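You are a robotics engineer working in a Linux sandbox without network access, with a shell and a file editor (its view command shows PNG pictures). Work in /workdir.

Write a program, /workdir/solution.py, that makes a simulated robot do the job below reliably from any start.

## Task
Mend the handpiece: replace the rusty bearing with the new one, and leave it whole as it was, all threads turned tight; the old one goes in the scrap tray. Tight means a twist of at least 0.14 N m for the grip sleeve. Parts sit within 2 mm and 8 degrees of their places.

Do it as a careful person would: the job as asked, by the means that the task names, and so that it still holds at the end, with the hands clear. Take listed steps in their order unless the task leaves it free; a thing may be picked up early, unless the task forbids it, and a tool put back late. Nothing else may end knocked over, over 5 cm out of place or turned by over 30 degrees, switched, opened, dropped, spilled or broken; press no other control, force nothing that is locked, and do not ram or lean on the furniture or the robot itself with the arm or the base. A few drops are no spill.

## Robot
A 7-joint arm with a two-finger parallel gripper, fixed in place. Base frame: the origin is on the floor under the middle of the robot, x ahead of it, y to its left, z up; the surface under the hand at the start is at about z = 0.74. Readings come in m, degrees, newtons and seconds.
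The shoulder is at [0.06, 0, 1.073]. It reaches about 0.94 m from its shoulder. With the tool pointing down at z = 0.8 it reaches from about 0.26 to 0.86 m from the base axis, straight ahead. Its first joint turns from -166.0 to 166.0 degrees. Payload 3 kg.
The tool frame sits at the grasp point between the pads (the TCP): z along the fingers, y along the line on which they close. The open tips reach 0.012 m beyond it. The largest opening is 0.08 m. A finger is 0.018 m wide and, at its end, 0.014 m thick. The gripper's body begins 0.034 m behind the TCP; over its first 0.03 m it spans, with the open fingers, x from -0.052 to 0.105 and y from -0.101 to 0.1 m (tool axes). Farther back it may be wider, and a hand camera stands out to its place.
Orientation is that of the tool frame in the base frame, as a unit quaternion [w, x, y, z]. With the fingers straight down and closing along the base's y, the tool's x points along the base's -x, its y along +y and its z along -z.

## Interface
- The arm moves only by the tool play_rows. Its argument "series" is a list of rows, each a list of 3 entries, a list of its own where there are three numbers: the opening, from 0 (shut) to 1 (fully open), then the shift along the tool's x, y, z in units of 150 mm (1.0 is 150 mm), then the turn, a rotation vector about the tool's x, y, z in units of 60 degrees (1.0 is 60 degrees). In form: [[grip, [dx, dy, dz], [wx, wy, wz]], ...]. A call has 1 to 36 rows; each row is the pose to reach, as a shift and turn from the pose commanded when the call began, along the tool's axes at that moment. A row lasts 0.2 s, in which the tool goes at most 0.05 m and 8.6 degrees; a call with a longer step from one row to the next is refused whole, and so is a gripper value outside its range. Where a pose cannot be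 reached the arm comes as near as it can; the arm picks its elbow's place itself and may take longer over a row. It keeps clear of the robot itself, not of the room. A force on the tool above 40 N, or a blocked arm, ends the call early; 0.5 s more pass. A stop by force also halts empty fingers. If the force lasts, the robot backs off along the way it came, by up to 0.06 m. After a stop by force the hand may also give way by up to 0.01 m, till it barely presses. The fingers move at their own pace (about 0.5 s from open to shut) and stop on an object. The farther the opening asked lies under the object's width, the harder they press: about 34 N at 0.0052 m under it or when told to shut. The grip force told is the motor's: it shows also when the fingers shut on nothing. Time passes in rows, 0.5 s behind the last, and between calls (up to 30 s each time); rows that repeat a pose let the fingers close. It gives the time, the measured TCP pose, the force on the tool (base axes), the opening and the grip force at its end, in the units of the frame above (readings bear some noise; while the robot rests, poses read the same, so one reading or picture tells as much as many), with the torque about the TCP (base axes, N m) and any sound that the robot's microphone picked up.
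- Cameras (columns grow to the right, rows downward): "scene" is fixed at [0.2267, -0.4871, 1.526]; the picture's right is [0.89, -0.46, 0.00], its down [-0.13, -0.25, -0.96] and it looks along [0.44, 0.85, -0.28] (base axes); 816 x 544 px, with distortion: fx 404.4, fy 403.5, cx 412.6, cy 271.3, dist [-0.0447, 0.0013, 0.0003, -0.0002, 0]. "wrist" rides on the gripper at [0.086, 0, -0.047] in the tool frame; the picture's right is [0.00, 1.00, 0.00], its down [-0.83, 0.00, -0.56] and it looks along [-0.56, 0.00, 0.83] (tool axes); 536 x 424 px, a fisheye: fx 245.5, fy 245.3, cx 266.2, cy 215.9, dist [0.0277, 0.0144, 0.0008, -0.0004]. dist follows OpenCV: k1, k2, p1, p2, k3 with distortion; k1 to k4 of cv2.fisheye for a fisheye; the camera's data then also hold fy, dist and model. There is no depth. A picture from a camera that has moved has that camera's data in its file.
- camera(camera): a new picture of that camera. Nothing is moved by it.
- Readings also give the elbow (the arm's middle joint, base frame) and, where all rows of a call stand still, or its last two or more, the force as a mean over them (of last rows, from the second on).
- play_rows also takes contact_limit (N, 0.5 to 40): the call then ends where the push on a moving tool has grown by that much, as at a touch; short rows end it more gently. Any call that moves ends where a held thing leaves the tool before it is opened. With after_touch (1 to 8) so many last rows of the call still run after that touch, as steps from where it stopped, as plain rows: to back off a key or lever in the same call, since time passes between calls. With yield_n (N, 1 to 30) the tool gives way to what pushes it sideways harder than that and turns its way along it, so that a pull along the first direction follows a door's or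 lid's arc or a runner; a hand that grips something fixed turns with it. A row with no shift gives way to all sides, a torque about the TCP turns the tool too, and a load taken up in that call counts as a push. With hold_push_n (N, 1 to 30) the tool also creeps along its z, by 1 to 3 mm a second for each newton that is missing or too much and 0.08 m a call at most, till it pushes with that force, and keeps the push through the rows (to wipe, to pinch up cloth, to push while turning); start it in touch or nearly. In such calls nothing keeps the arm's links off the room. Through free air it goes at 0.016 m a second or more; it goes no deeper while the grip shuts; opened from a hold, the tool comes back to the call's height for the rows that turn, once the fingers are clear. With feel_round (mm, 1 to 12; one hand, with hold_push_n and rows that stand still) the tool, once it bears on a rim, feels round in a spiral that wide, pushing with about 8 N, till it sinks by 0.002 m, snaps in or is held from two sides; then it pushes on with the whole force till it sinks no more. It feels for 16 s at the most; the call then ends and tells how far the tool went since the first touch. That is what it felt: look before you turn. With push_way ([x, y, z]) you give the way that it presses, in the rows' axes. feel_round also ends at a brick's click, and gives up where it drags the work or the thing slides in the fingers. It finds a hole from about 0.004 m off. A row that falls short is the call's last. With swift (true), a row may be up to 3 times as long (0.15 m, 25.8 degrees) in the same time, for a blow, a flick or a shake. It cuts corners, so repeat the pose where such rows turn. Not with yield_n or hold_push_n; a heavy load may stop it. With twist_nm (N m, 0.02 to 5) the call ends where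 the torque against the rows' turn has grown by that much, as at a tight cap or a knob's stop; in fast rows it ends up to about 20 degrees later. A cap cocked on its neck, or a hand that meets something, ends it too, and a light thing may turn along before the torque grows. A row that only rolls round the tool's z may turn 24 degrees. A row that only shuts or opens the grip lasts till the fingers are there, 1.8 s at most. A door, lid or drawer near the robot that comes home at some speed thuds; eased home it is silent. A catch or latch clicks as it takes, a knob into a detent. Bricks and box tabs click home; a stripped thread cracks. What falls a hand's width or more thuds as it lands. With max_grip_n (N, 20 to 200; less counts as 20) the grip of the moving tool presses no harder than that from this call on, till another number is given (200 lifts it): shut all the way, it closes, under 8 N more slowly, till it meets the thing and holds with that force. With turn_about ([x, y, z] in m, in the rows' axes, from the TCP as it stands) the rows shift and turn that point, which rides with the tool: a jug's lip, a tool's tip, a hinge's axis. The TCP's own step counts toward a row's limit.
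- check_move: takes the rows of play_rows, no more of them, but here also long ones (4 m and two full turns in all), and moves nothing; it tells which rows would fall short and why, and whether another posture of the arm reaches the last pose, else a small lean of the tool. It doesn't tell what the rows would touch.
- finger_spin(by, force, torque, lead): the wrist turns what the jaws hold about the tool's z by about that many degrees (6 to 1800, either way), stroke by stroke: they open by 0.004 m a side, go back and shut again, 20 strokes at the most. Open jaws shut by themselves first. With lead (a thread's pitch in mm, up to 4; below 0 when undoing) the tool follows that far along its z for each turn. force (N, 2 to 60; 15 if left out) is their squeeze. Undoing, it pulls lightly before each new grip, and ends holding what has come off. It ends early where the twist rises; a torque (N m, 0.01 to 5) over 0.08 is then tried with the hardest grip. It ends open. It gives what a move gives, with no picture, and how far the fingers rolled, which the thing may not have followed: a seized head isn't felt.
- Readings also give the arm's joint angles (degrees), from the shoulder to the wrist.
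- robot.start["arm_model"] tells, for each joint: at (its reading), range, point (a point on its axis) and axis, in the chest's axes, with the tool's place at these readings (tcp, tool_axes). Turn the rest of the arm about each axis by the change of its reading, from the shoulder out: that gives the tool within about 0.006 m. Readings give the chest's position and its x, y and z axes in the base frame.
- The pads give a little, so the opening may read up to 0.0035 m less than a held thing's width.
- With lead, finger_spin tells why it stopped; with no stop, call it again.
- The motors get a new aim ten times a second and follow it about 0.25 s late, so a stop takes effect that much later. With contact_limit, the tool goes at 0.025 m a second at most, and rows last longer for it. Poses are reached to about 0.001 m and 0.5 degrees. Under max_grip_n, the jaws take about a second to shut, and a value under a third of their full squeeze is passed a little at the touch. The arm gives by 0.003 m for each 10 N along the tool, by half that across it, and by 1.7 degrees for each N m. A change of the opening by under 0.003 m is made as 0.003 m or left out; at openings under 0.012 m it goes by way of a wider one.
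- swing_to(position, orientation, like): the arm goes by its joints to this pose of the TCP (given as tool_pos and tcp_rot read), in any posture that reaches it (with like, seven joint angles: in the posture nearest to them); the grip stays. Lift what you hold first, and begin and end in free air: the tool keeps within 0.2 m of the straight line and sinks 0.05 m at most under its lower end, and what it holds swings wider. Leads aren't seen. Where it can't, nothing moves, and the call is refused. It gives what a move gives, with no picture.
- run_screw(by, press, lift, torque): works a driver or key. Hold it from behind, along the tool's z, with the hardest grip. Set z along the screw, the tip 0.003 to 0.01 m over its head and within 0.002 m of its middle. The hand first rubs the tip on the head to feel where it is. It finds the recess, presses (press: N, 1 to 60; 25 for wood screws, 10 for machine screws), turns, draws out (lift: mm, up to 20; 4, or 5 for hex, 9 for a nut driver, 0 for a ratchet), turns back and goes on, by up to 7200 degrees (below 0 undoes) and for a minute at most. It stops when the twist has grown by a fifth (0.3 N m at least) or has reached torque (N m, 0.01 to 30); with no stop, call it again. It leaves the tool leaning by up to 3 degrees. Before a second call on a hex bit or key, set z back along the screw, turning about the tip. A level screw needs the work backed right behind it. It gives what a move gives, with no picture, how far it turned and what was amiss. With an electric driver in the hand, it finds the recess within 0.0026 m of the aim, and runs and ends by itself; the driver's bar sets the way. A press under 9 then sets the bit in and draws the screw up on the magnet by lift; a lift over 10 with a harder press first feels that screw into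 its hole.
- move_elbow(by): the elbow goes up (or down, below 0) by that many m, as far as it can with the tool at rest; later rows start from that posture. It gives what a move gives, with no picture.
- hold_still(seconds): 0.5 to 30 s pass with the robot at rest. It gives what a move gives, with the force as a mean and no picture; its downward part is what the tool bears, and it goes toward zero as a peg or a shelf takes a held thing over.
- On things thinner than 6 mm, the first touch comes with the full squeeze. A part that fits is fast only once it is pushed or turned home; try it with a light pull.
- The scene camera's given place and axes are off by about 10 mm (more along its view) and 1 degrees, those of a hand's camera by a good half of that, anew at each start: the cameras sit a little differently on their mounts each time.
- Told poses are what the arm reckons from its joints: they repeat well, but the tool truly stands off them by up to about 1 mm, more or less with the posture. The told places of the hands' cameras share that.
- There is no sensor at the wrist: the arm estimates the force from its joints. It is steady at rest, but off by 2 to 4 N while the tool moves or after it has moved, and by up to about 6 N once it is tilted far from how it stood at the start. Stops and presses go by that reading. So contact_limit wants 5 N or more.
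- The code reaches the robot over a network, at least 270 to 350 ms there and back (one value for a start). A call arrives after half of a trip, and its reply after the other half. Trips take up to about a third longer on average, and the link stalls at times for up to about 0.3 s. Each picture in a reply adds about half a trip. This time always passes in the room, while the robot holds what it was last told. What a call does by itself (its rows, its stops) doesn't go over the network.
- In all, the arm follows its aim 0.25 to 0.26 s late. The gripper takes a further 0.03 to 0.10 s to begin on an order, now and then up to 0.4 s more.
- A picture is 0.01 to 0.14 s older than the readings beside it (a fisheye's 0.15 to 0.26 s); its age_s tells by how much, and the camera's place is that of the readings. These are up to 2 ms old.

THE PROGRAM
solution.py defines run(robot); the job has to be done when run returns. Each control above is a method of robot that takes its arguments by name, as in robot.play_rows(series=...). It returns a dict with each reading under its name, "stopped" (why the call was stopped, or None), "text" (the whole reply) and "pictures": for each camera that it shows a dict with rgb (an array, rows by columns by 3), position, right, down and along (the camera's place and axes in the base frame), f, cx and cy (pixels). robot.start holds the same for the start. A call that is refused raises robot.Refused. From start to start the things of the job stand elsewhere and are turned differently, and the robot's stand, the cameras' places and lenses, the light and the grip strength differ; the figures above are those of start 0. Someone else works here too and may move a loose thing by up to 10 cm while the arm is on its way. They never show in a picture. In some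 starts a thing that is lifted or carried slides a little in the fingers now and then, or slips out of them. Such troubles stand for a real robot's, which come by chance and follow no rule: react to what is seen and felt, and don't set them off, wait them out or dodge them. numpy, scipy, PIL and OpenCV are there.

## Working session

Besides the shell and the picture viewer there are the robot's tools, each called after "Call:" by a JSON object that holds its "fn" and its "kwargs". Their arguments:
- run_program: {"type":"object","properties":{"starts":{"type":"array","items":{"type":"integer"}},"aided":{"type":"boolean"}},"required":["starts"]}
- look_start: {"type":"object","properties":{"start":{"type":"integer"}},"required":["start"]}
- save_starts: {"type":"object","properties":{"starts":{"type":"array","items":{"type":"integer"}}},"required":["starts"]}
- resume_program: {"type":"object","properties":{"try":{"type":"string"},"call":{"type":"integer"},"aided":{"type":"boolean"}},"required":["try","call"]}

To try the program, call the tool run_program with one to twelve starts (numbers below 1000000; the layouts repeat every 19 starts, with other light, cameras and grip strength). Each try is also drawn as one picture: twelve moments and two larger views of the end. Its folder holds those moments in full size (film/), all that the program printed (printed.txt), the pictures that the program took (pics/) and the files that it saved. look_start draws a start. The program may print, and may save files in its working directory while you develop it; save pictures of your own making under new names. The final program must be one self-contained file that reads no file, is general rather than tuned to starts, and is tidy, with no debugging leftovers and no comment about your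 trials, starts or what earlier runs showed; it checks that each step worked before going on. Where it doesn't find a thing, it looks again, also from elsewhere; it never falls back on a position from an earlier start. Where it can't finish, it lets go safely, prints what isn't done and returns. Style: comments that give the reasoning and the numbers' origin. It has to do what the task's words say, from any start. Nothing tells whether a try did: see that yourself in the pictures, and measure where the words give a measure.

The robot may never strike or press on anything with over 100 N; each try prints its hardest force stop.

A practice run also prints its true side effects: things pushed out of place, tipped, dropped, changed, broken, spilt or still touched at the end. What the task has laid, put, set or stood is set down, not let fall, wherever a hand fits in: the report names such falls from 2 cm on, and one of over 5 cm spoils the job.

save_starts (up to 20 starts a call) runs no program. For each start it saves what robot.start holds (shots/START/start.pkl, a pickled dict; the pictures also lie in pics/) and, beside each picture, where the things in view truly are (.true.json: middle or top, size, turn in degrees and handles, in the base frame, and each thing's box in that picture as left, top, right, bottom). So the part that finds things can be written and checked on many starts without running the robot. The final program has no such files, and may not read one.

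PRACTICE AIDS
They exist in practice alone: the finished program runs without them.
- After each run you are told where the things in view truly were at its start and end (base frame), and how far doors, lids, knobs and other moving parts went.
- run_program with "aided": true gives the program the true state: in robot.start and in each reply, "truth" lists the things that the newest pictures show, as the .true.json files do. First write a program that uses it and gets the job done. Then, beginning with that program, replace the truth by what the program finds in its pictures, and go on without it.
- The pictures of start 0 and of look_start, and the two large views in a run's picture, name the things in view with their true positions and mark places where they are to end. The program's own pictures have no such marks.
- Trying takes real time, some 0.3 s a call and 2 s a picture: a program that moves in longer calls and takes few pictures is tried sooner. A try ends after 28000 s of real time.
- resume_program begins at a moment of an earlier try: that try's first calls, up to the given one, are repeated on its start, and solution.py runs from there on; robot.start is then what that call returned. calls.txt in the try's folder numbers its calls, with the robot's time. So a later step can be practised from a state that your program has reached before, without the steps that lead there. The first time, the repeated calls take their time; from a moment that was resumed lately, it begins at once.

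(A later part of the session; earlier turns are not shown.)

```bash
cd /workdir && cat src/p1_head.py src/p2_vision.py
```

```text
"""Mend the handpiece: change its rusty bearing for the new one.

The polisher is pulled and the grip sleeve unscrewed, and both are parked on the parts board. The
rusty bearing goes to the scrap tray and the new one onto the spindle; then sleeve and polisher go
back. Everything is found with the wrist camera, whose mount is first calibrated on the handpiece.

Lengths are in m and angles in degrees. A pose on the bench is (x, y, yaw). A stance of the hand is
(yaw, lean): the camera looks along the yaw, and the lean swings the fingertips that way.
"""
from collections import namedtuple

import cv2
import numpy as np
from scipy.optimize import least_squares
from scipy.spatial.transform import Rotation

UP = np.array([0.0, 0.0, 1.0])

# The robot and the bench, as the task describes them.
BENCH = 0.74
SHOULDER = np.array([0.06, 0.0, 1.073])
FULL_OPENING = 0.08
FINGERTIP = 0.012

# The parts, measured in calibrated pictures and by touch. Heights are those of the whole handpiece.
COLLAR_TOP = BENCH + 0.085      # the sleeve's lower rim screws down onto it
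BEARING_SEAT = BENCH + 0.118
SPINDLE_TOP = BENCH + 0.146
POLISHER_TOP = BENCH + 0.1688
PLATE_TOP = BENCH + 0.010       # of the parts board and of the bearing holder
BLOCK_TOP = BENCH + 0.026       # the board's block, with a hole for the polisher's shank
PEG_TOP = BENCH + 0.028         # the board's peg for the sleeve; the holder's pins are as high
PIN_SEAT = BENCH + 0.022        # the new bearing rests here on its pin
TRAY_FLOOR = BENCH + 0.004
TRAY_RIM = BENCH + 0.022
HOLE_AT, PEG_AT, PIN_AT = 0.028, -0.026, -0.024     # along the plates, from their middles
HEAD_RADIUS, HEAD_HEIGHT, POLISHER_LENGTH = 0.0096, 0.0073, 0.0348
SLEEVE_RADIUS, SLEEVE_LENGTH = 0.0135, 0.057
BEARING_RADIUS, BEARING_HEIGHT = 0.0085, 0.0065
THREAD_PITCH, THREAD_TURNS = 0.001, 3
CARD_WIDTH, CARD_LENGTH, CARD_LEAN = 0.42, 0.297, 26    # an A3 card that leans back


class Setback(Exception):
    """A step did not come off; it may be tried again after a fresh look."""


class Dropped(Setback):
    """The part has left the fingers."""


def heading(yaw):
    angle = np.radians(yaw)
    return np.stack([np.cos(angle), np.sin(angle), 0 * angle], axis=-1)


def bearing_of(way):
    return np.degrees(np.arctan2(way[1], way[0]))


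def radial(point):
    """The yaw that points from the shoulder to a point."""
    return bearing_of(point[:2] - SHOULDER[:2])


def nearest_turn(yaw, wanted, period=360):
    return wanted + (yaw - wanted + period / 2) % period - period / 2


def at(point, z):
    return np.array([point[0], point[1], z], float)


def distance(a, b):
    """Distance on the bench, whatever the heights."""
    return np.hypot(a[0] - b[0], a[1] - b[1])


def turned(vectors, yaw):
    return np.asarray(vectors, float) @ np.array([heading(yaw), heading(yaw + 90), UP])


def placed(points, pose):
    """Points of a thing, given in its own axes, in the base frame."""
    return turned(points, pose[2]) + at(pose, 0)


def tool_axes(yaw, lean):
    upright = np.column_stack([-heading(yaw), heading(yaw + 90), -UP])
    return upright @ Rotation.from_euler("y", -lean, degrees=True).as_matrix()


def quaternion_axes(q):
    return Rotation.from_quat([*q[1:], q[0]]).as_matrix()


def hand_boxes(opening):
    """The hand as boxes (low corner, high corner) in tool axes; the four of the fingers first."""
    h = opening / 2
    return np.array([
        [[-0.009, h, -0.010], [0.009, h + 0.014, FINGERTIP]],
        [[-0.009, -h - 0.014, -0.010], [0.009, -h, FINGERTIP]],
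        [[-0.011, h, -0.034], [0.011, h + 0.027, -0.010]],
        [[-0.011, -h - 0.027, -0.034], [0.011, -h, -0.010]],
        [[-0.052, -0.101, -0.130], [0.052, 0.101, -0.034]],     # body
        [[0.052, -0.025, -0.110], [0.105, 0.025, -0.034]],      # camera
        [[-0.060, -0.060, -0.300], [0.060, 0.060, -0.130]]])    # wrist


# ------------------------------------------------------------------------------------------ seeing

# Light and colour cast vary, so all colours are taken relative to the bench's green, (1, 1, 1).
# Then a white plate is about (1.4, 1.3, 1.7), the stand (0.4, 0.6, 1.1), the tray (1.3, 0.2, 0.4),
# the polisher (0.15, 0.7, 0.5) and rust (0.6, 0.3, 0.2). Ratios hold in the hand's shadow, too.
COLOURS = {
    "bench": lambda r, g, b: (abs(r - g) < 0.12 * g) & (abs(b - g) < 0.12 * g),
    "white": lambda r, g, b: (b > 1.12 * g) & (abs(r - g) < 0.2 * g) & (g > 0.7),
    "blue": lambda r, g, b: (b > 1.8 * r) & (b > 1.4 * g) & (b > 0.25),
    "red": lambda r, g, b: (r > 2.6 * g) & (b > 1.1 * g) & (r > 0.3),
    "green": lambda r, g, b: (g > 1.9 * r) & (g > 1.05 * b) & (g > 0.12),
    "rust": lambda r, g, b: (r > 1.35 * g) & (b < 1.0 * g) & (r > 0.15),
}
# Mixes of the channels in which a thing of that colour is brighter than what lies around it.
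SHADES = {"white": (0.25, 0.25, 0.5), "dark": (-0.25, -0.25, -0.5), "green": (-1, 1, 0),
          "blue": (-1, 0, 1), "red": (1, -1, 0)}


def sample(image, pixels):
    flat = np.asarray(pixels, np.float32).reshape(-1, pixels.shape[-2], 2)
    values = cv2.remap(image, flat, None, cv2.INTER_LINEAR, borderMode=cv2.BORDER_REPLICATE)
    return values.reshape(pixels.shape[:-1] + image.shape[2:])


class View:
    """A picture of the wrist camera. The mount is the camera's shift and turn (in radians) from
    the place that the robot tells, in the camera's axes."""

    def __init__(self, reply, mount):
        picture = reply["pictures"]["wrist"]
        told_axes = np.transpose([picture["right"], picture["down"], picture["along"]])
        self.told = np.array(picture["position"]), Rotation.from_matrix(told_axes).as_matrix()
        self.focal = np.array([picture["f"], picture["fy"]])
        self.centre = np.array([picture["cx"], picture["cy"]])
        self.lens = [*picture["dist"][::-1], 1]
        self.tcp = np.array(reply["tool_pos"])
        self.tool = quaternion_axes(reply["tcp_rot"])
        self.opening = reply["width"]
        self.remount(mount)
        rgb = np.asarray(picture["rgb"], np.float32)
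        r, g, b = cv2.blur(rgb, (5, 5))[::4, ::4].reshape(-1, 3).T + 1
        bench = (abs(np.log(r / g) - 0.02) < 0.13) & (abs(np.log(b / g) + 0.31) < 0.15) & (g > 30)
        if bench.sum() > 200:
            green = np.median([r[bench], g[bench], b[bench]], axis=1)
        else:
            green = np.median(g) * np.array([1, 1, 0.75])
        self.rgb = rgb / green.astype(np.float32)
        self.smooth = cv2.GaussianBlur(self.rgb, (0, 0), 0.8)

    def remount(self, mount):
        position, axes = self.told
        self.eye = position + axes @ mount[:3]
        self.axes = axes @ Rotation.from_rotvec(mount[3:6]).as_matrix()

    def project(self, points):
        q = (points - self.eye) @ self.axes
        radius = np.hypot(q[..., 0], q[..., 1]) + 1e-12
        angle = np.arctan2(radius, q[..., 2])
        bent = angle * np.polyval(self.lens, angle ** 2)
        return q[..., :2] * (bent / radius)[..., None] * self.focal + self.centre

    def sees(self, points):
        """Which points lie in the picture's lit circle and not behind the fingers or the palm."""
        pixels = self.project(points)
        size = np.array(self.rgb.shape[1::-1])
        seen = np.all((pixels > 4) & (pixels < size - 5), axis=-1)
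        seen &= np.linalg.norm(pixels - self.centre, axis=-1) < 1.1 * self.focal[0]
        eye, way = (self.eye - self.tcp) @ self.tool, (points - self.eye) @ self.tool + 1e-9
        seen &= way[..., 2] > -0.2 * way[..., 0]
        for box in hand_boxes(self.opening)[:4]:
            ends = (box - eye) / way[..., None, :]
            enters, leaves = ends.min(-2).max(-1), ends.max(-2).min(-1)
            seen &= (enters > leaves) | (enters > 1)
        return seen

    def shade(self, name, smooth=False):
        rgb = self.smooth if smooth else self.rgb
        mix = rgb @ np.array(SHADES[name], np.float32)
        # The tray's walls and floor are lit very differently; only their redness is the same.
        return mix / (rgb[..., 0] + 0.3) if name == "red" else mix

    def colours(self, points):
        return sample(self.smooth, self.project(points))

    def shows(self, colour, points):
        """Which of the points have that colour."""
        return COLOURS[colour](*np.moveaxis(self.colours(points), -1, 0))

    def dark_spot(self, point, radius, rim):
        """By what share a level disc is darker than a circle around it."""
        light = self.shade("white")
        inner = sample(light, self.project(point + circle(radius / 2, 0))).mean()
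        return 1 - inner / np.percentile(sample(light, self.project(point + circle(rim, 0))), 25)


def circle(radius, z, count=36):
    return radius * heading(np.arange(count) * 360 / count) + z * UP


def bench_grid(centre, reach, z, pitch):
    steps = np.arange(-reach, reach + pitch / 2, pitch)
    x, y = np.meshgrid(centre[0] + steps, centre[1] + steps)
    return np.stack([x, y, np.full_like(x, z)], axis=-1)


# The outline of a thing's top, in its own axes. If its side has the top's colour, the edge that
# faces the camera is seen at the foot instead. Round things have no half size and no yaw. The
# tolerance, in pixels, is wider for rounded or slanted walls.
Outline = namedtuple("Outline", "shade points normals foot half tolerance")
# Pixels of a view at which points of an outline were found; usable are all that could be seen.
Edges = namedtuple("Edges", "view points pixels normals usable found")


def box_outline(shade, half, z, corner, foot=None, tolerance=1):
    points, normals = [], []
    for axis, sign in ((0, 1), (0, -1), (1, 1), (1, -1)):
        normal, along, length = sign * np.eye(3)[axis], np.eye(3)[1 - axis], half[1 - axis]
        for t in np.linspace(corner - length, length - corner, int(length / 0.002)):
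            points.append(half[axis] * normal + t * along + z * UP)
            normals.append(normal)
    return Outline(shade, np.array(points), np.array(normals), foot, half, tolerance)


def round_outline(shade, radius, z, foot=None):
    return Outline(shade, circle(radius, z), circle(1, 0), foot, None, 1)


def head_outline(top):
    return round_outline("green", HEAD_RADIUS, top, foot=top - HEAD_HEIGHT)


STAND = box_outline("blue", (0.036, 0.048), BENCH + 0.007, corner=0.010, tolerance=1.5)
LOOSE = {"board": box_outline("white", (0.055, 0.028), PLATE_TOP, corner=0.004),
         "holder": box_outline("white", (0.048, 0.028), PLATE_TOP, corner=0.004),
         "tray": box_outline("red", (0.0545, 0.039), TRAY_RIM, corner=0.010, foot=TRAY_FLOOR,
                             tolerance=2.5)}


def silhouette(view, outline, pose):
    """The outline as this view has it: its points, their pixels and the normals in the picture."""
    points, normals = outline.points.copy(), turned(outline.normals, pose[2])
    if outline.foot is not None:
        points[np.sum(normals * (view.eye - placed(points, pose)), axis=1) > 0, 2] = outline.foot
    world = placed(points, pose)
    pixels = view.project(world)
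    along = view.project(world + 1e-4 * np.cross(UP, normals)) - pixels
    across = along[:, ::-1] * [-1, 1] / np.linalg.norm(along, axis=1, keepdims=True)
    outward = np.sum(across * (view.project(world + 1e-4 * normals) - pixels), axis=1)
    return points, pixels, across * np.sign(outward)[:, None]


def find_edges(view, outline, pose, slack=0):
    """Find an outline's edges to a fraction of a pixel. It may lie up to slack pixels off."""
    points, pixels, normals = silhouette(view, outline, pose)
    usable = view.sees(placed(points, pose))
    if slack:
        smooth = view.shade(outline.shade, smooth=True)
        shifts = np.mgrid[-slack:slack + 1, -slack:slack + 1].reshape(2, -1).T[:, None]
        fall = (sample(smooth, pixels + shifts - 1.5 * normals)
                - sample(smooth, pixels + shifts + 1.5 * normals))
        # Clipped, so that many fair edges count for more than a few glaring ones.
        pixels = pixels + shifts[np.argmax((np.clip(fall, -0.1, 0.2) + 0.05 * fall) @ usable)]
    # The steepest fall of the shade within 2.5 px, by a Gaussian's derivative of 1 px.
    image, offsets = view.shade(outline.shade), np.arange(-22, 23) / 4
    line = pixels[:, None] + offsets[:, None] * normals[:, None]
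    along = (normals[:, ::-1] * [-1, 1])[:, None]
    profile = sum(sample(image, line + side * along) for side in (-1, 0, 1)) / 3
    x = np.arange(-12, 13) / 4
    kernel = x * np.exp(-x * x / 2)
    fall = -cv2.filter2D(profile, -1, kernel[None] / kernel[13:].sum())[:, 12:-12]
    peak = np.clip(fall.argmax(axis=1), 1, fall.shape[1] - 2)
    before, top, after = (fall[np.arange(len(peak)), peak + k] for k in (-1, 0, 1))
    found = usable & (top >= before) & (top >= after) & (top > 0.06)
    offset = offsets[12 + peak] + (before - after) / np.minimum(before - 2 * top + after, -1e-9) / 8
    return Edges(view, points, pixels + np.where(found, offset, 0)[:, None] * normals, normals,
                 usable, found)


def misfit(edges, pose):
    """How far, in pixels, the outline at a pose lies outside the edges that were found."""
    off = edges.view.project(placed(edges.points, pose)) - edges.pixels
    return np.sum(off * edges.normals, axis=1) * edges.found


def support(edges, outline, pose):
    """The share of the outline that is borne out. Ends and sides count apart, as the sides alone
    also fit a thing that was pushed along them."""
    good = edges.found & (abs(misfit(edges, pose)) < outline.tolerance)
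    ends = abs(outline.normals[:, 0]) > 0.7
    return min(good[part].sum() / max(edges.usable[part].sum(), part.sum() / 2)
               for part in (ends, ~ends))


def locate(view, outline, pose, slack=3):
    """Fit an outline near a pose; gives the better pose and its support."""
    pose, free = np.array(pose, float), 3 if outline.half else 2
    for play in (slack, 0, 0):
        edges = find_edges(view, outline, pose, play)
        if edges.found.sum() < 10:
            return pose, 0.0
        pose[:free] = least_squares(lambda x: misfit(edges, [*x, pose[2]]), pose[:free],
                                    loss="soft_l1" if play else "cauchy", f_scale=0.4 * outline.tolerance,
                                    x_scale=[0.001, 0.001, 1][:free]).x
    return pose, support(edges, outline, pose)


def search(view, outline, centre, reach):
    """Rough poses, best first, at which a rectangle of the outline's colour and size stands out."""
    pitch = 0.0025
    grid = bench_grid(centre, reach + 0.06, outline.points[0, 2], pitch)
    seen = view.sees(grid)
    inside = seen & view.shows(outline.shade, grid)
    # The card shows pictures of the stand, but only the real one has the bench around it.
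    outside = seen & ~view.shows("bench", grid) if outline is STAND else inside

    def share(mask, kernel):
        total, count = (cv2.filter2D(np.float32(m), -1, np.float32(kernel / kernel.sum()),
                                     borderType=cv2.BORDER_CONSTANT) for m in (mask, seen))
        return total / np.maximum(count, 0.6)

    yaws, scores = np.arange(0, 180, 5), []
    for yaw in yaws:
        local = turned(bench_grid((0, 0), 0.08, 0, pitch), -yaw)
        out = np.max(abs(local[..., :2]) - outline.half, axis=-1)
        scores.append(share(inside, out < 0) - share(outside, (out > 0.002) & (out < 0.012)))
    best, poses = np.max(scores, axis=0), []
    while best.max() > 0.3 and len(poses) < 5:
        row, column = np.unravel_index(best.argmax(), best.shape)
        point = grid[row, column]
        poses.append(at(point, yaws[np.argmax([score[row, column] for score in scores])]))
        best[np.linalg.norm(grid - point, axis=-1) < 0.045] = 0
    return poses


def identify(view, name, centre, reach):
    """The pose of a loose thing somewhere in reach of a point, or None."""
    # Board and holder differ only by 14 mm in length, so each must fit better than the other.
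    rival = {"board": "holder", "holder": "board"}.get(name)
    for rough in search(view, LOOSE[name], centre, reach):
        pose, share = locate(view, LOOSE[name], rough, slack=5)
        if share > 0.6 and (not rival or share > locate(view, LOOSE[rival], pose, 0)[1] + 0.1):
            return pose
    return None


def adjust(sightings, mount, poses, loss):
    """Fit the camera's mount and the things' poses together to edges from several views.
    A sighting is (name, outline, edges)."""
    names, views = list(poses), {edges.view for _, _, edges in sightings}
    start = np.concatenate([mount, *poses.values()])
    # The task gives the mount to about 6 mm and 0.6 degrees. A round thing keeps its yaw.
    has_yaw = {name for name, outline, _ in sightings if outline.half}
    doubt = np.concatenate([[0.006] * 3, [0.01] * 3,
                            *([0.05, 0.05, 20 if name in has_yaw else 1e-3] for name in names)])

    def residuals(x):
        for view in views:
            view.remount(x[:6])
        pose = dict(zip(names, x[6:].reshape(-1, 3)))
        prior = (x - np.r_[np.zeros(6), start[6:]]) / doubt
        return np.concatenate([misfit(edges, pose[name]) for name, _, edges in sightings] + [prior])

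    x = least_squares(residuals, start, loss=loss, f_scale=0.4, x_scale=doubt).x
    residuals(x)
    return x[:6], dict(zip(names, x[6:].reshape(-1, 3)))


def find_card(view, stand):
    """The pose of the middle of the instruction card's lower edge (yaw: into the card), or None.
    That edge is the long line behind the stand at which the bench turns into white."""
    pitch = 0.005
    local = np.stack(np.broadcast_arrays(np.arange(0.04, 0.5, pitch)[:, None],
                                         np.arange(-0.45, 0.45, pitch), BENCH), axis=-1)
    best, pose = 25, None
    for yaw in stand[2] + np.arange(-30, 31, 2):
        grid = placed(local, at(stand, yaw))
        white, bench = view.shows("white", grid) & view.sees(grid), view.shows("bench", grid)
        edge = ~white[:-20] & white[2:-18] & ~bench[12:-8] & ~bench[20:]
        counts = cv2.boxFilter(np.float32(edge), -1, (round(CARD_WIDTH / pitch), 1),
                               normalize=False, borderType=cv2.BORDER_CONSTANT)
        if counts.max() > best:
            best, row = counts.max(), counts.max(axis=1).argmax()
            pose = at(grid[row + 1, counts[row] == best].mean(axis=0), yaw)
    return pose


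def sag(view, outline, axis):
    """How far a round part on a known axis is below the height at which its outline is given."""
    front = abs(outline.normals @ view.tool[:, 1]) < 0.6      # the rest may be behind the pads
    image = view.shade(outline.shade, smooth=True)
    points, _, normals = silhouette(view, outline, at(axis, 0))
    drops = np.arange(-0.016, 0.016, 0.0002)
    pixels = view.project(points + at(axis, 0) - drops[:, None, None] * UP)
    fall = sample(image, pixels - normals) - sample(image, pixels + normals)
    return drops[fall[:, front].mean(axis=1).argmax()]


def shank_tip(view, head):
    """How far the tip of the held polisher lies off the plumb line under the middle of its head."""
    side = view.tool[:, 1]
    ahead, offsets = np.cross(side, UP), np.arange(-0.004, 0.0041, 0.0002)[:, None]

    def rod(tips, first, last):
        """How much the 3 mm shank differs from both its flanks over a stretch of its length."""
        points = head + np.linspace(first, last, 8)[:, None] * (tips - head)[:, None]
        left, right, *inner = (sample(view.rgb, view.project(points + off * side))
                               for off in (-0.0024, 0.0024, -0.001, 0, 0.001))
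        return np.mean([np.minimum(abs(c - left).sum(-1), abs(c - right).sum(-1)) for c in inner], (0, 2))

    plumb = head - (POLISHER_LENGTH - HEAD_HEIGHT / 2) * UP
    tip = plumb + offsets[rod(plumb + offsets * side, 0.55, 0.9).argmax()] * side
    # Seen aslant from above, a tip that swings ahead makes the shank look shorter. Its rounded
    # end alone does so by 0.9 mm.
    tips = tip + offsets * ahead
    tip = tips[(rod(tips, 0.93, 1.0) - rod(tips, 1.04, 1.11)).argmax()] - 0.0009 * ahead
    return tip - plumb


def collar_gap(view, axis):
    """The height of the dark gap between the collar and the sleeve's lower rim."""
    heights = COLLAR_TOP + np.arange(-0.006, 0.016, 0.00025)
    facing = heading(bearing_of(view.eye - axis) + np.arange(-30, 31, 5))
    points = at(axis, 0) + 0.013 * facing + heights[:, None, None] * UP
    light = sample(view.shade("white"), view.project(points)).mean(axis=1)
    return 0.00025 * np.sum(light < 0.55 * np.percentile(light, 70))
```

```bash
cd /workdir && cat src/p3_arm.py dev/debug.py dev/build.sh
```

```text
# ------------------------------------------------------------------------------------------ moving

# A part: the width that the jaws read on it, the opening with which they pass it, and how far
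# the TCP is above its lower end when it is held as usual.
Part = namedtuple("Part", "name width opening hang")
POLISHER = Part("polisher", 0.0185, 0.034, POLISHER_LENGTH - HEAD_HEIGHT / 2)
# Held any lower, the sleeve would bring the palm down on the spindle.
SLEEVE = Part("grip sleeve", 0.0255, 0.042, 0.0315)
# Held near the fingertips, so that it can be set down on the tray's floor.
OLD_BEARING = Part("rusty bearing", 0.016, 0.030, 0.007)
NEW_BEARING = Part("new bearing", 0.016, 0.032, 0.004)


class Arm:
    """Moves the hand by position and stance. Rows count from the pose last commanded, which the
    robot does not tell, so it is kept here."""

    def __init__(self, robot):
        self.robot = robot
        self.now = robot.start
        self.opening = min(self.now["width"], FULL_OPENING)
        self.load = None
        self.trust_reading()

    @property
    def position(self):
        return np.array(self.now["tool_pos"], float)

    def trust_reading(self):
        self.aim, self.axes = self.position, quaternion_axes(self.now["tcp_rot"])
        # The yaw is counted on over whole turns, as the last joint is.
        self.yaw = nearest_turn(bearing_of(self.axes[:, 1]) - 90,
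                                radial(self.aim) - self.now["joint angles"][6])
        self.lean = np.degrees(np.arctan2(self.axes[:, 2] @ heading(self.yaw), -self.axes[2, 2]))

    def heard(self, sound):
        return any(line.startswith("heard") and sound in line for line in self.now["text"].split("\n"))

    def check_load(self):
        if self.load and (self.now["width"] < self.load.width / 2
                          or "left the tool" in (self.now["stopped"] or "")):
            part, self.load = self.load, None
            self.trust_reading()
            raise Dropped(f"the {part.name} slipped out of the fingers")

    def go(self, position=None, yaw=None, lean=None, opening=None, step=0.04, touch=None, **options):
        """Go straight, by step a row. With touch (N), a contact ends the move and False comes back."""
        first = np.r_[self.aim, self.yaw, self.lean]
        last = np.r_[self.aim if position is None else position,
                     self.yaw if yaw is None else yaw, self.lean if lean is None else lean]
        self.opening = self.opening if opening is None else opening
        count = int(max(np.linalg.norm((last - first)[:3]) / step,
                        np.linalg.norm((last - first)[3:]) / 8)) + 1
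        way = [*np.linspace(first, last, count + 1)[1:], last]
        if touch:
            options["contact_limit"] = touch
        # A call takes 36 rows, and its turn has to stay under half a circle.
        size = 36 if abs(last[3] - first[3]) < 150 else 18
        while way:
            part, way = way[:size], way[size:]
            begin, end = np.r_[self.aim, self.yaw, self.lean], part[-1]
            self.now = self.robot.play_rows(series=[self.row(pose) for pose in part], **options)
            self.check_load()
            if self.now["stopped"]:
                # The command has stopped on the rows' line, level with the hand.
                line = (end - begin)[:3]
                share = np.clip((self.position - begin[:3]) @ line / (line @ line + 1e-12), 0, 1)
                end = begin + share * (end - begin)
            self.aim, self.yaw, self.lean, self.axes = end[:3], end[3], end[4], tool_axes(*end[3:])
            short = np.linalg.norm(self.position - self.aim) > (0.008 if touch else 0.004)
            if short:
                self.trust_reading()
            if self.now["stopped"] and touch:
                return False
            if self.now["stopped"] or short:
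                raise Setback(self.now["stopped"] or "the arm fell short of a pose")
        if not touch:
            # The hand lands about 0.3 mm off at random; a lasting offset is slowly taken over.
            self.aim = self.aim + 0.2 * (self.position - self.aim)
        return True

    def row(self, pose):
        turn = Rotation.from_matrix(self.axes.T @ tool_axes(*pose[3:])).as_rotvec(degrees=True)
        shift = (pose[:3] - self.aim) @ self.axes
        return [self.opening / FULL_OPENING, (shift / 0.15).tolist(), (turn / 60).tolist()]

    def to_height(self, z, **options):
        return self.go(at(self.aim, z), **options)

    def grip(self, part):
        self.go(opening=0, max_grip_n=200)
        if abs(self.now["width"] - part.width) > 0.0035:
            self.release(part.opening)
            raise Setback(f"the fingers did not close on the {part.name}")
        self.load = part

    def release(self, opening):
        self.load = None
        self.go(opening=opening)

    def spin(self, **options):
        """Turn what is between the jaws stroke by stroke; gives the reason why that ended."""
        self.now = self.robot.finger_spin(**options)
        self.trust_reading()
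        self.opening = 0 if self.now["gripper_force"] > 5 else self.now["width"]
        return self.now["stopped"] or ""

    def twist(self):
        """The mean torque about the vertical, in N m."""
        self.now = self.robot.hold_still(seconds=3)
        return self.now["ft_torque"][2]


def wrist_reach(position, axes):
    """How far from the shoulder the wrist has to be; the arm is at full stretch at 0.719. The last
    joints' axes cross 0.207 behind the TCP and 0.088 to the shoulder's side (the arm model)."""
    flange = position - 0.207 * axes[:, 2]
    inward = SHOULDER - flange
    inward -= (inward @ axes[:, 2]) * axes[:, 2]
    return np.linalg.norm(flange + 0.088 * inward / np.linalg.norm(inward) - SHOULDER)


def clearance(position, axes, opening, obstacles):
    """The least distance of the hand from the obstacles' points, and of its body from the bench."""
    boxes = hand_boxes(opening)
    lowest = position[2] + np.minimum(boxes[4:, 0] * axes[2], boxes[4:, 1] * axes[2]).sum(axis=1).min()
    local = (obstacles - position) @ axes
    outside = np.maximum(boxes[:, None, 0] - local, local - boxes[:, None, 1])
    gaps = np.linalg.norm(np.maximum(outside, 0), axis=2) + np.minimum(outside.max(axis=2), 0)
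    return gaps.min(initial=lowest - BENCH)


def post(centre, radius, bottom, top):
    """Points on an upright cylinder."""
    heights = np.linspace(bottom, top, int((top - bottom) / 0.008) + 2)
    return np.vstack([at(centre, 0) + circle(radius, z, 12) for z in heights])




# ---- development logging only
import pickle as _pk, sys as _sys, traceback as _tb
_LOG=open('log.txt','w'); _K=[0]
def _log(*a): print(*a,file=_LOG,flush=True)
def _who():
    f=_sys._getframe(2); n=[]
    while f:
        if f.f_code.co_name not in('<genexpr>','<lambda>','run','_plain_run','go','look','to_height','call','<module>','wrapped') and 'self' in f.f_locals: n.append(f.f_code.co_name)
        f=f.f_back
    return '/'.join(n[::-1][-3:])
class _Robot:
    def __init__(s,r): s.r=r; s.start=r.start; s.Refused=r.Refused; s.job=None
    def __getattr__(s,name):
        def call(**kw):
            out=getattr(s.r,name)(**kw); w=_who()
            if name=='camera':
                j=s.job; tag='%03d_%s'%(_K[0],w.replace('/','-')); _K[0]+=1
                _pk.dump(dict(pic=out['pictures']['wrist'],reading={k:v for k,v in out.items() if k not in('pictures','truth')},truth=out.get('truth'),mount=j.mount,home=j.home,poses=dict(j.poses),card=j.card),open(tag+'.pkl','wb'))
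                _log('   pic',tag,[(t['name'][:6],t.get('centre'),t.get('tilt')) for t in out.get('truth') or [] if j.arm.load and j.arm.load.name in t['name']] or '')
            elif name!='check_move':
                R=quaternion_axes(out['tcp_rot'])
                _log('%6.1f'%out['t'],w,name[:4],np.round(out['tool_pos'],4).tolist(),'y%.0f l%.0f'%(bearing_of(R[:,1])-90,np.degrees(np.arcsin(np.hypot(*R[:2,2])))),'F',out['ft_force'],'T',out['ft_torque'][2],'w',out['width'],out['gripper_force'],'J3 %.0f'%out['joint angles'][2],kw.get('contact_limit',''),(out['stopped'] or '')[:70],[x for x in out['text'].split('\n') if x.startswith(('heard','fingers rolled'))] or '')
            return out
        return call
def _trace(owner,name,fmt=lambda r:r):
    f=owner[name] if isinstance(owner,dict) else getattr(owner,name)
    def wrapped(*a,**k):
        r=f(*a,**k)
        with np.printoptions(precision=4,suppress=True): _log('     >',name,[getattr(x,'name',x) for x in a if isinstance(x,(str,Part))],fmt(r))
        return r
    if isinstance(owner,dict): owner[name]=wrapped
    else: setattr(owner,name,wrapped)
for _n in('sag','shank_tip','collar_gap','find_card','identify'): _trace(globals(),_n)
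for _n in('shared_lean','is_home','is_seated','whereabouts','track'): _trace(Repair,_n)
_st=Workplace.stance
def _stance(self,part,point,leans):
    r=_st(self,part,point,leans)
    if _sys._getframe(1).f_code.co_name!='<genexpr>': _log('     > stance',part.name,np.round(point,4),np.round(r,2))
    return r
Workplace.stance=_stance
_init=Workplace.__init__
def _init2(self,robot): _init(self,robot); robot.job=self
Workplace.__init__=_init2
_plain_run=run
def run(robot):
    r=_Robot(robot)
    try: _plain_run(r)
    except Exception: print(_tb.format_exc()[-1500:])
    _log('mount',np.round(r.job.mount*1e3,1),'home',r.job.home,r.job.poses)
#!/bin/bash
# usage: build.sh [extra files appended]
cd /workdir; cat src/p[0-9]_*.py "$@" > solution.py; python3 -m pyflakes solution.py 2>/dev/null; python3 -c "import ast;ast.parse(open('solution.py').read())"; wc -l solution.py
```

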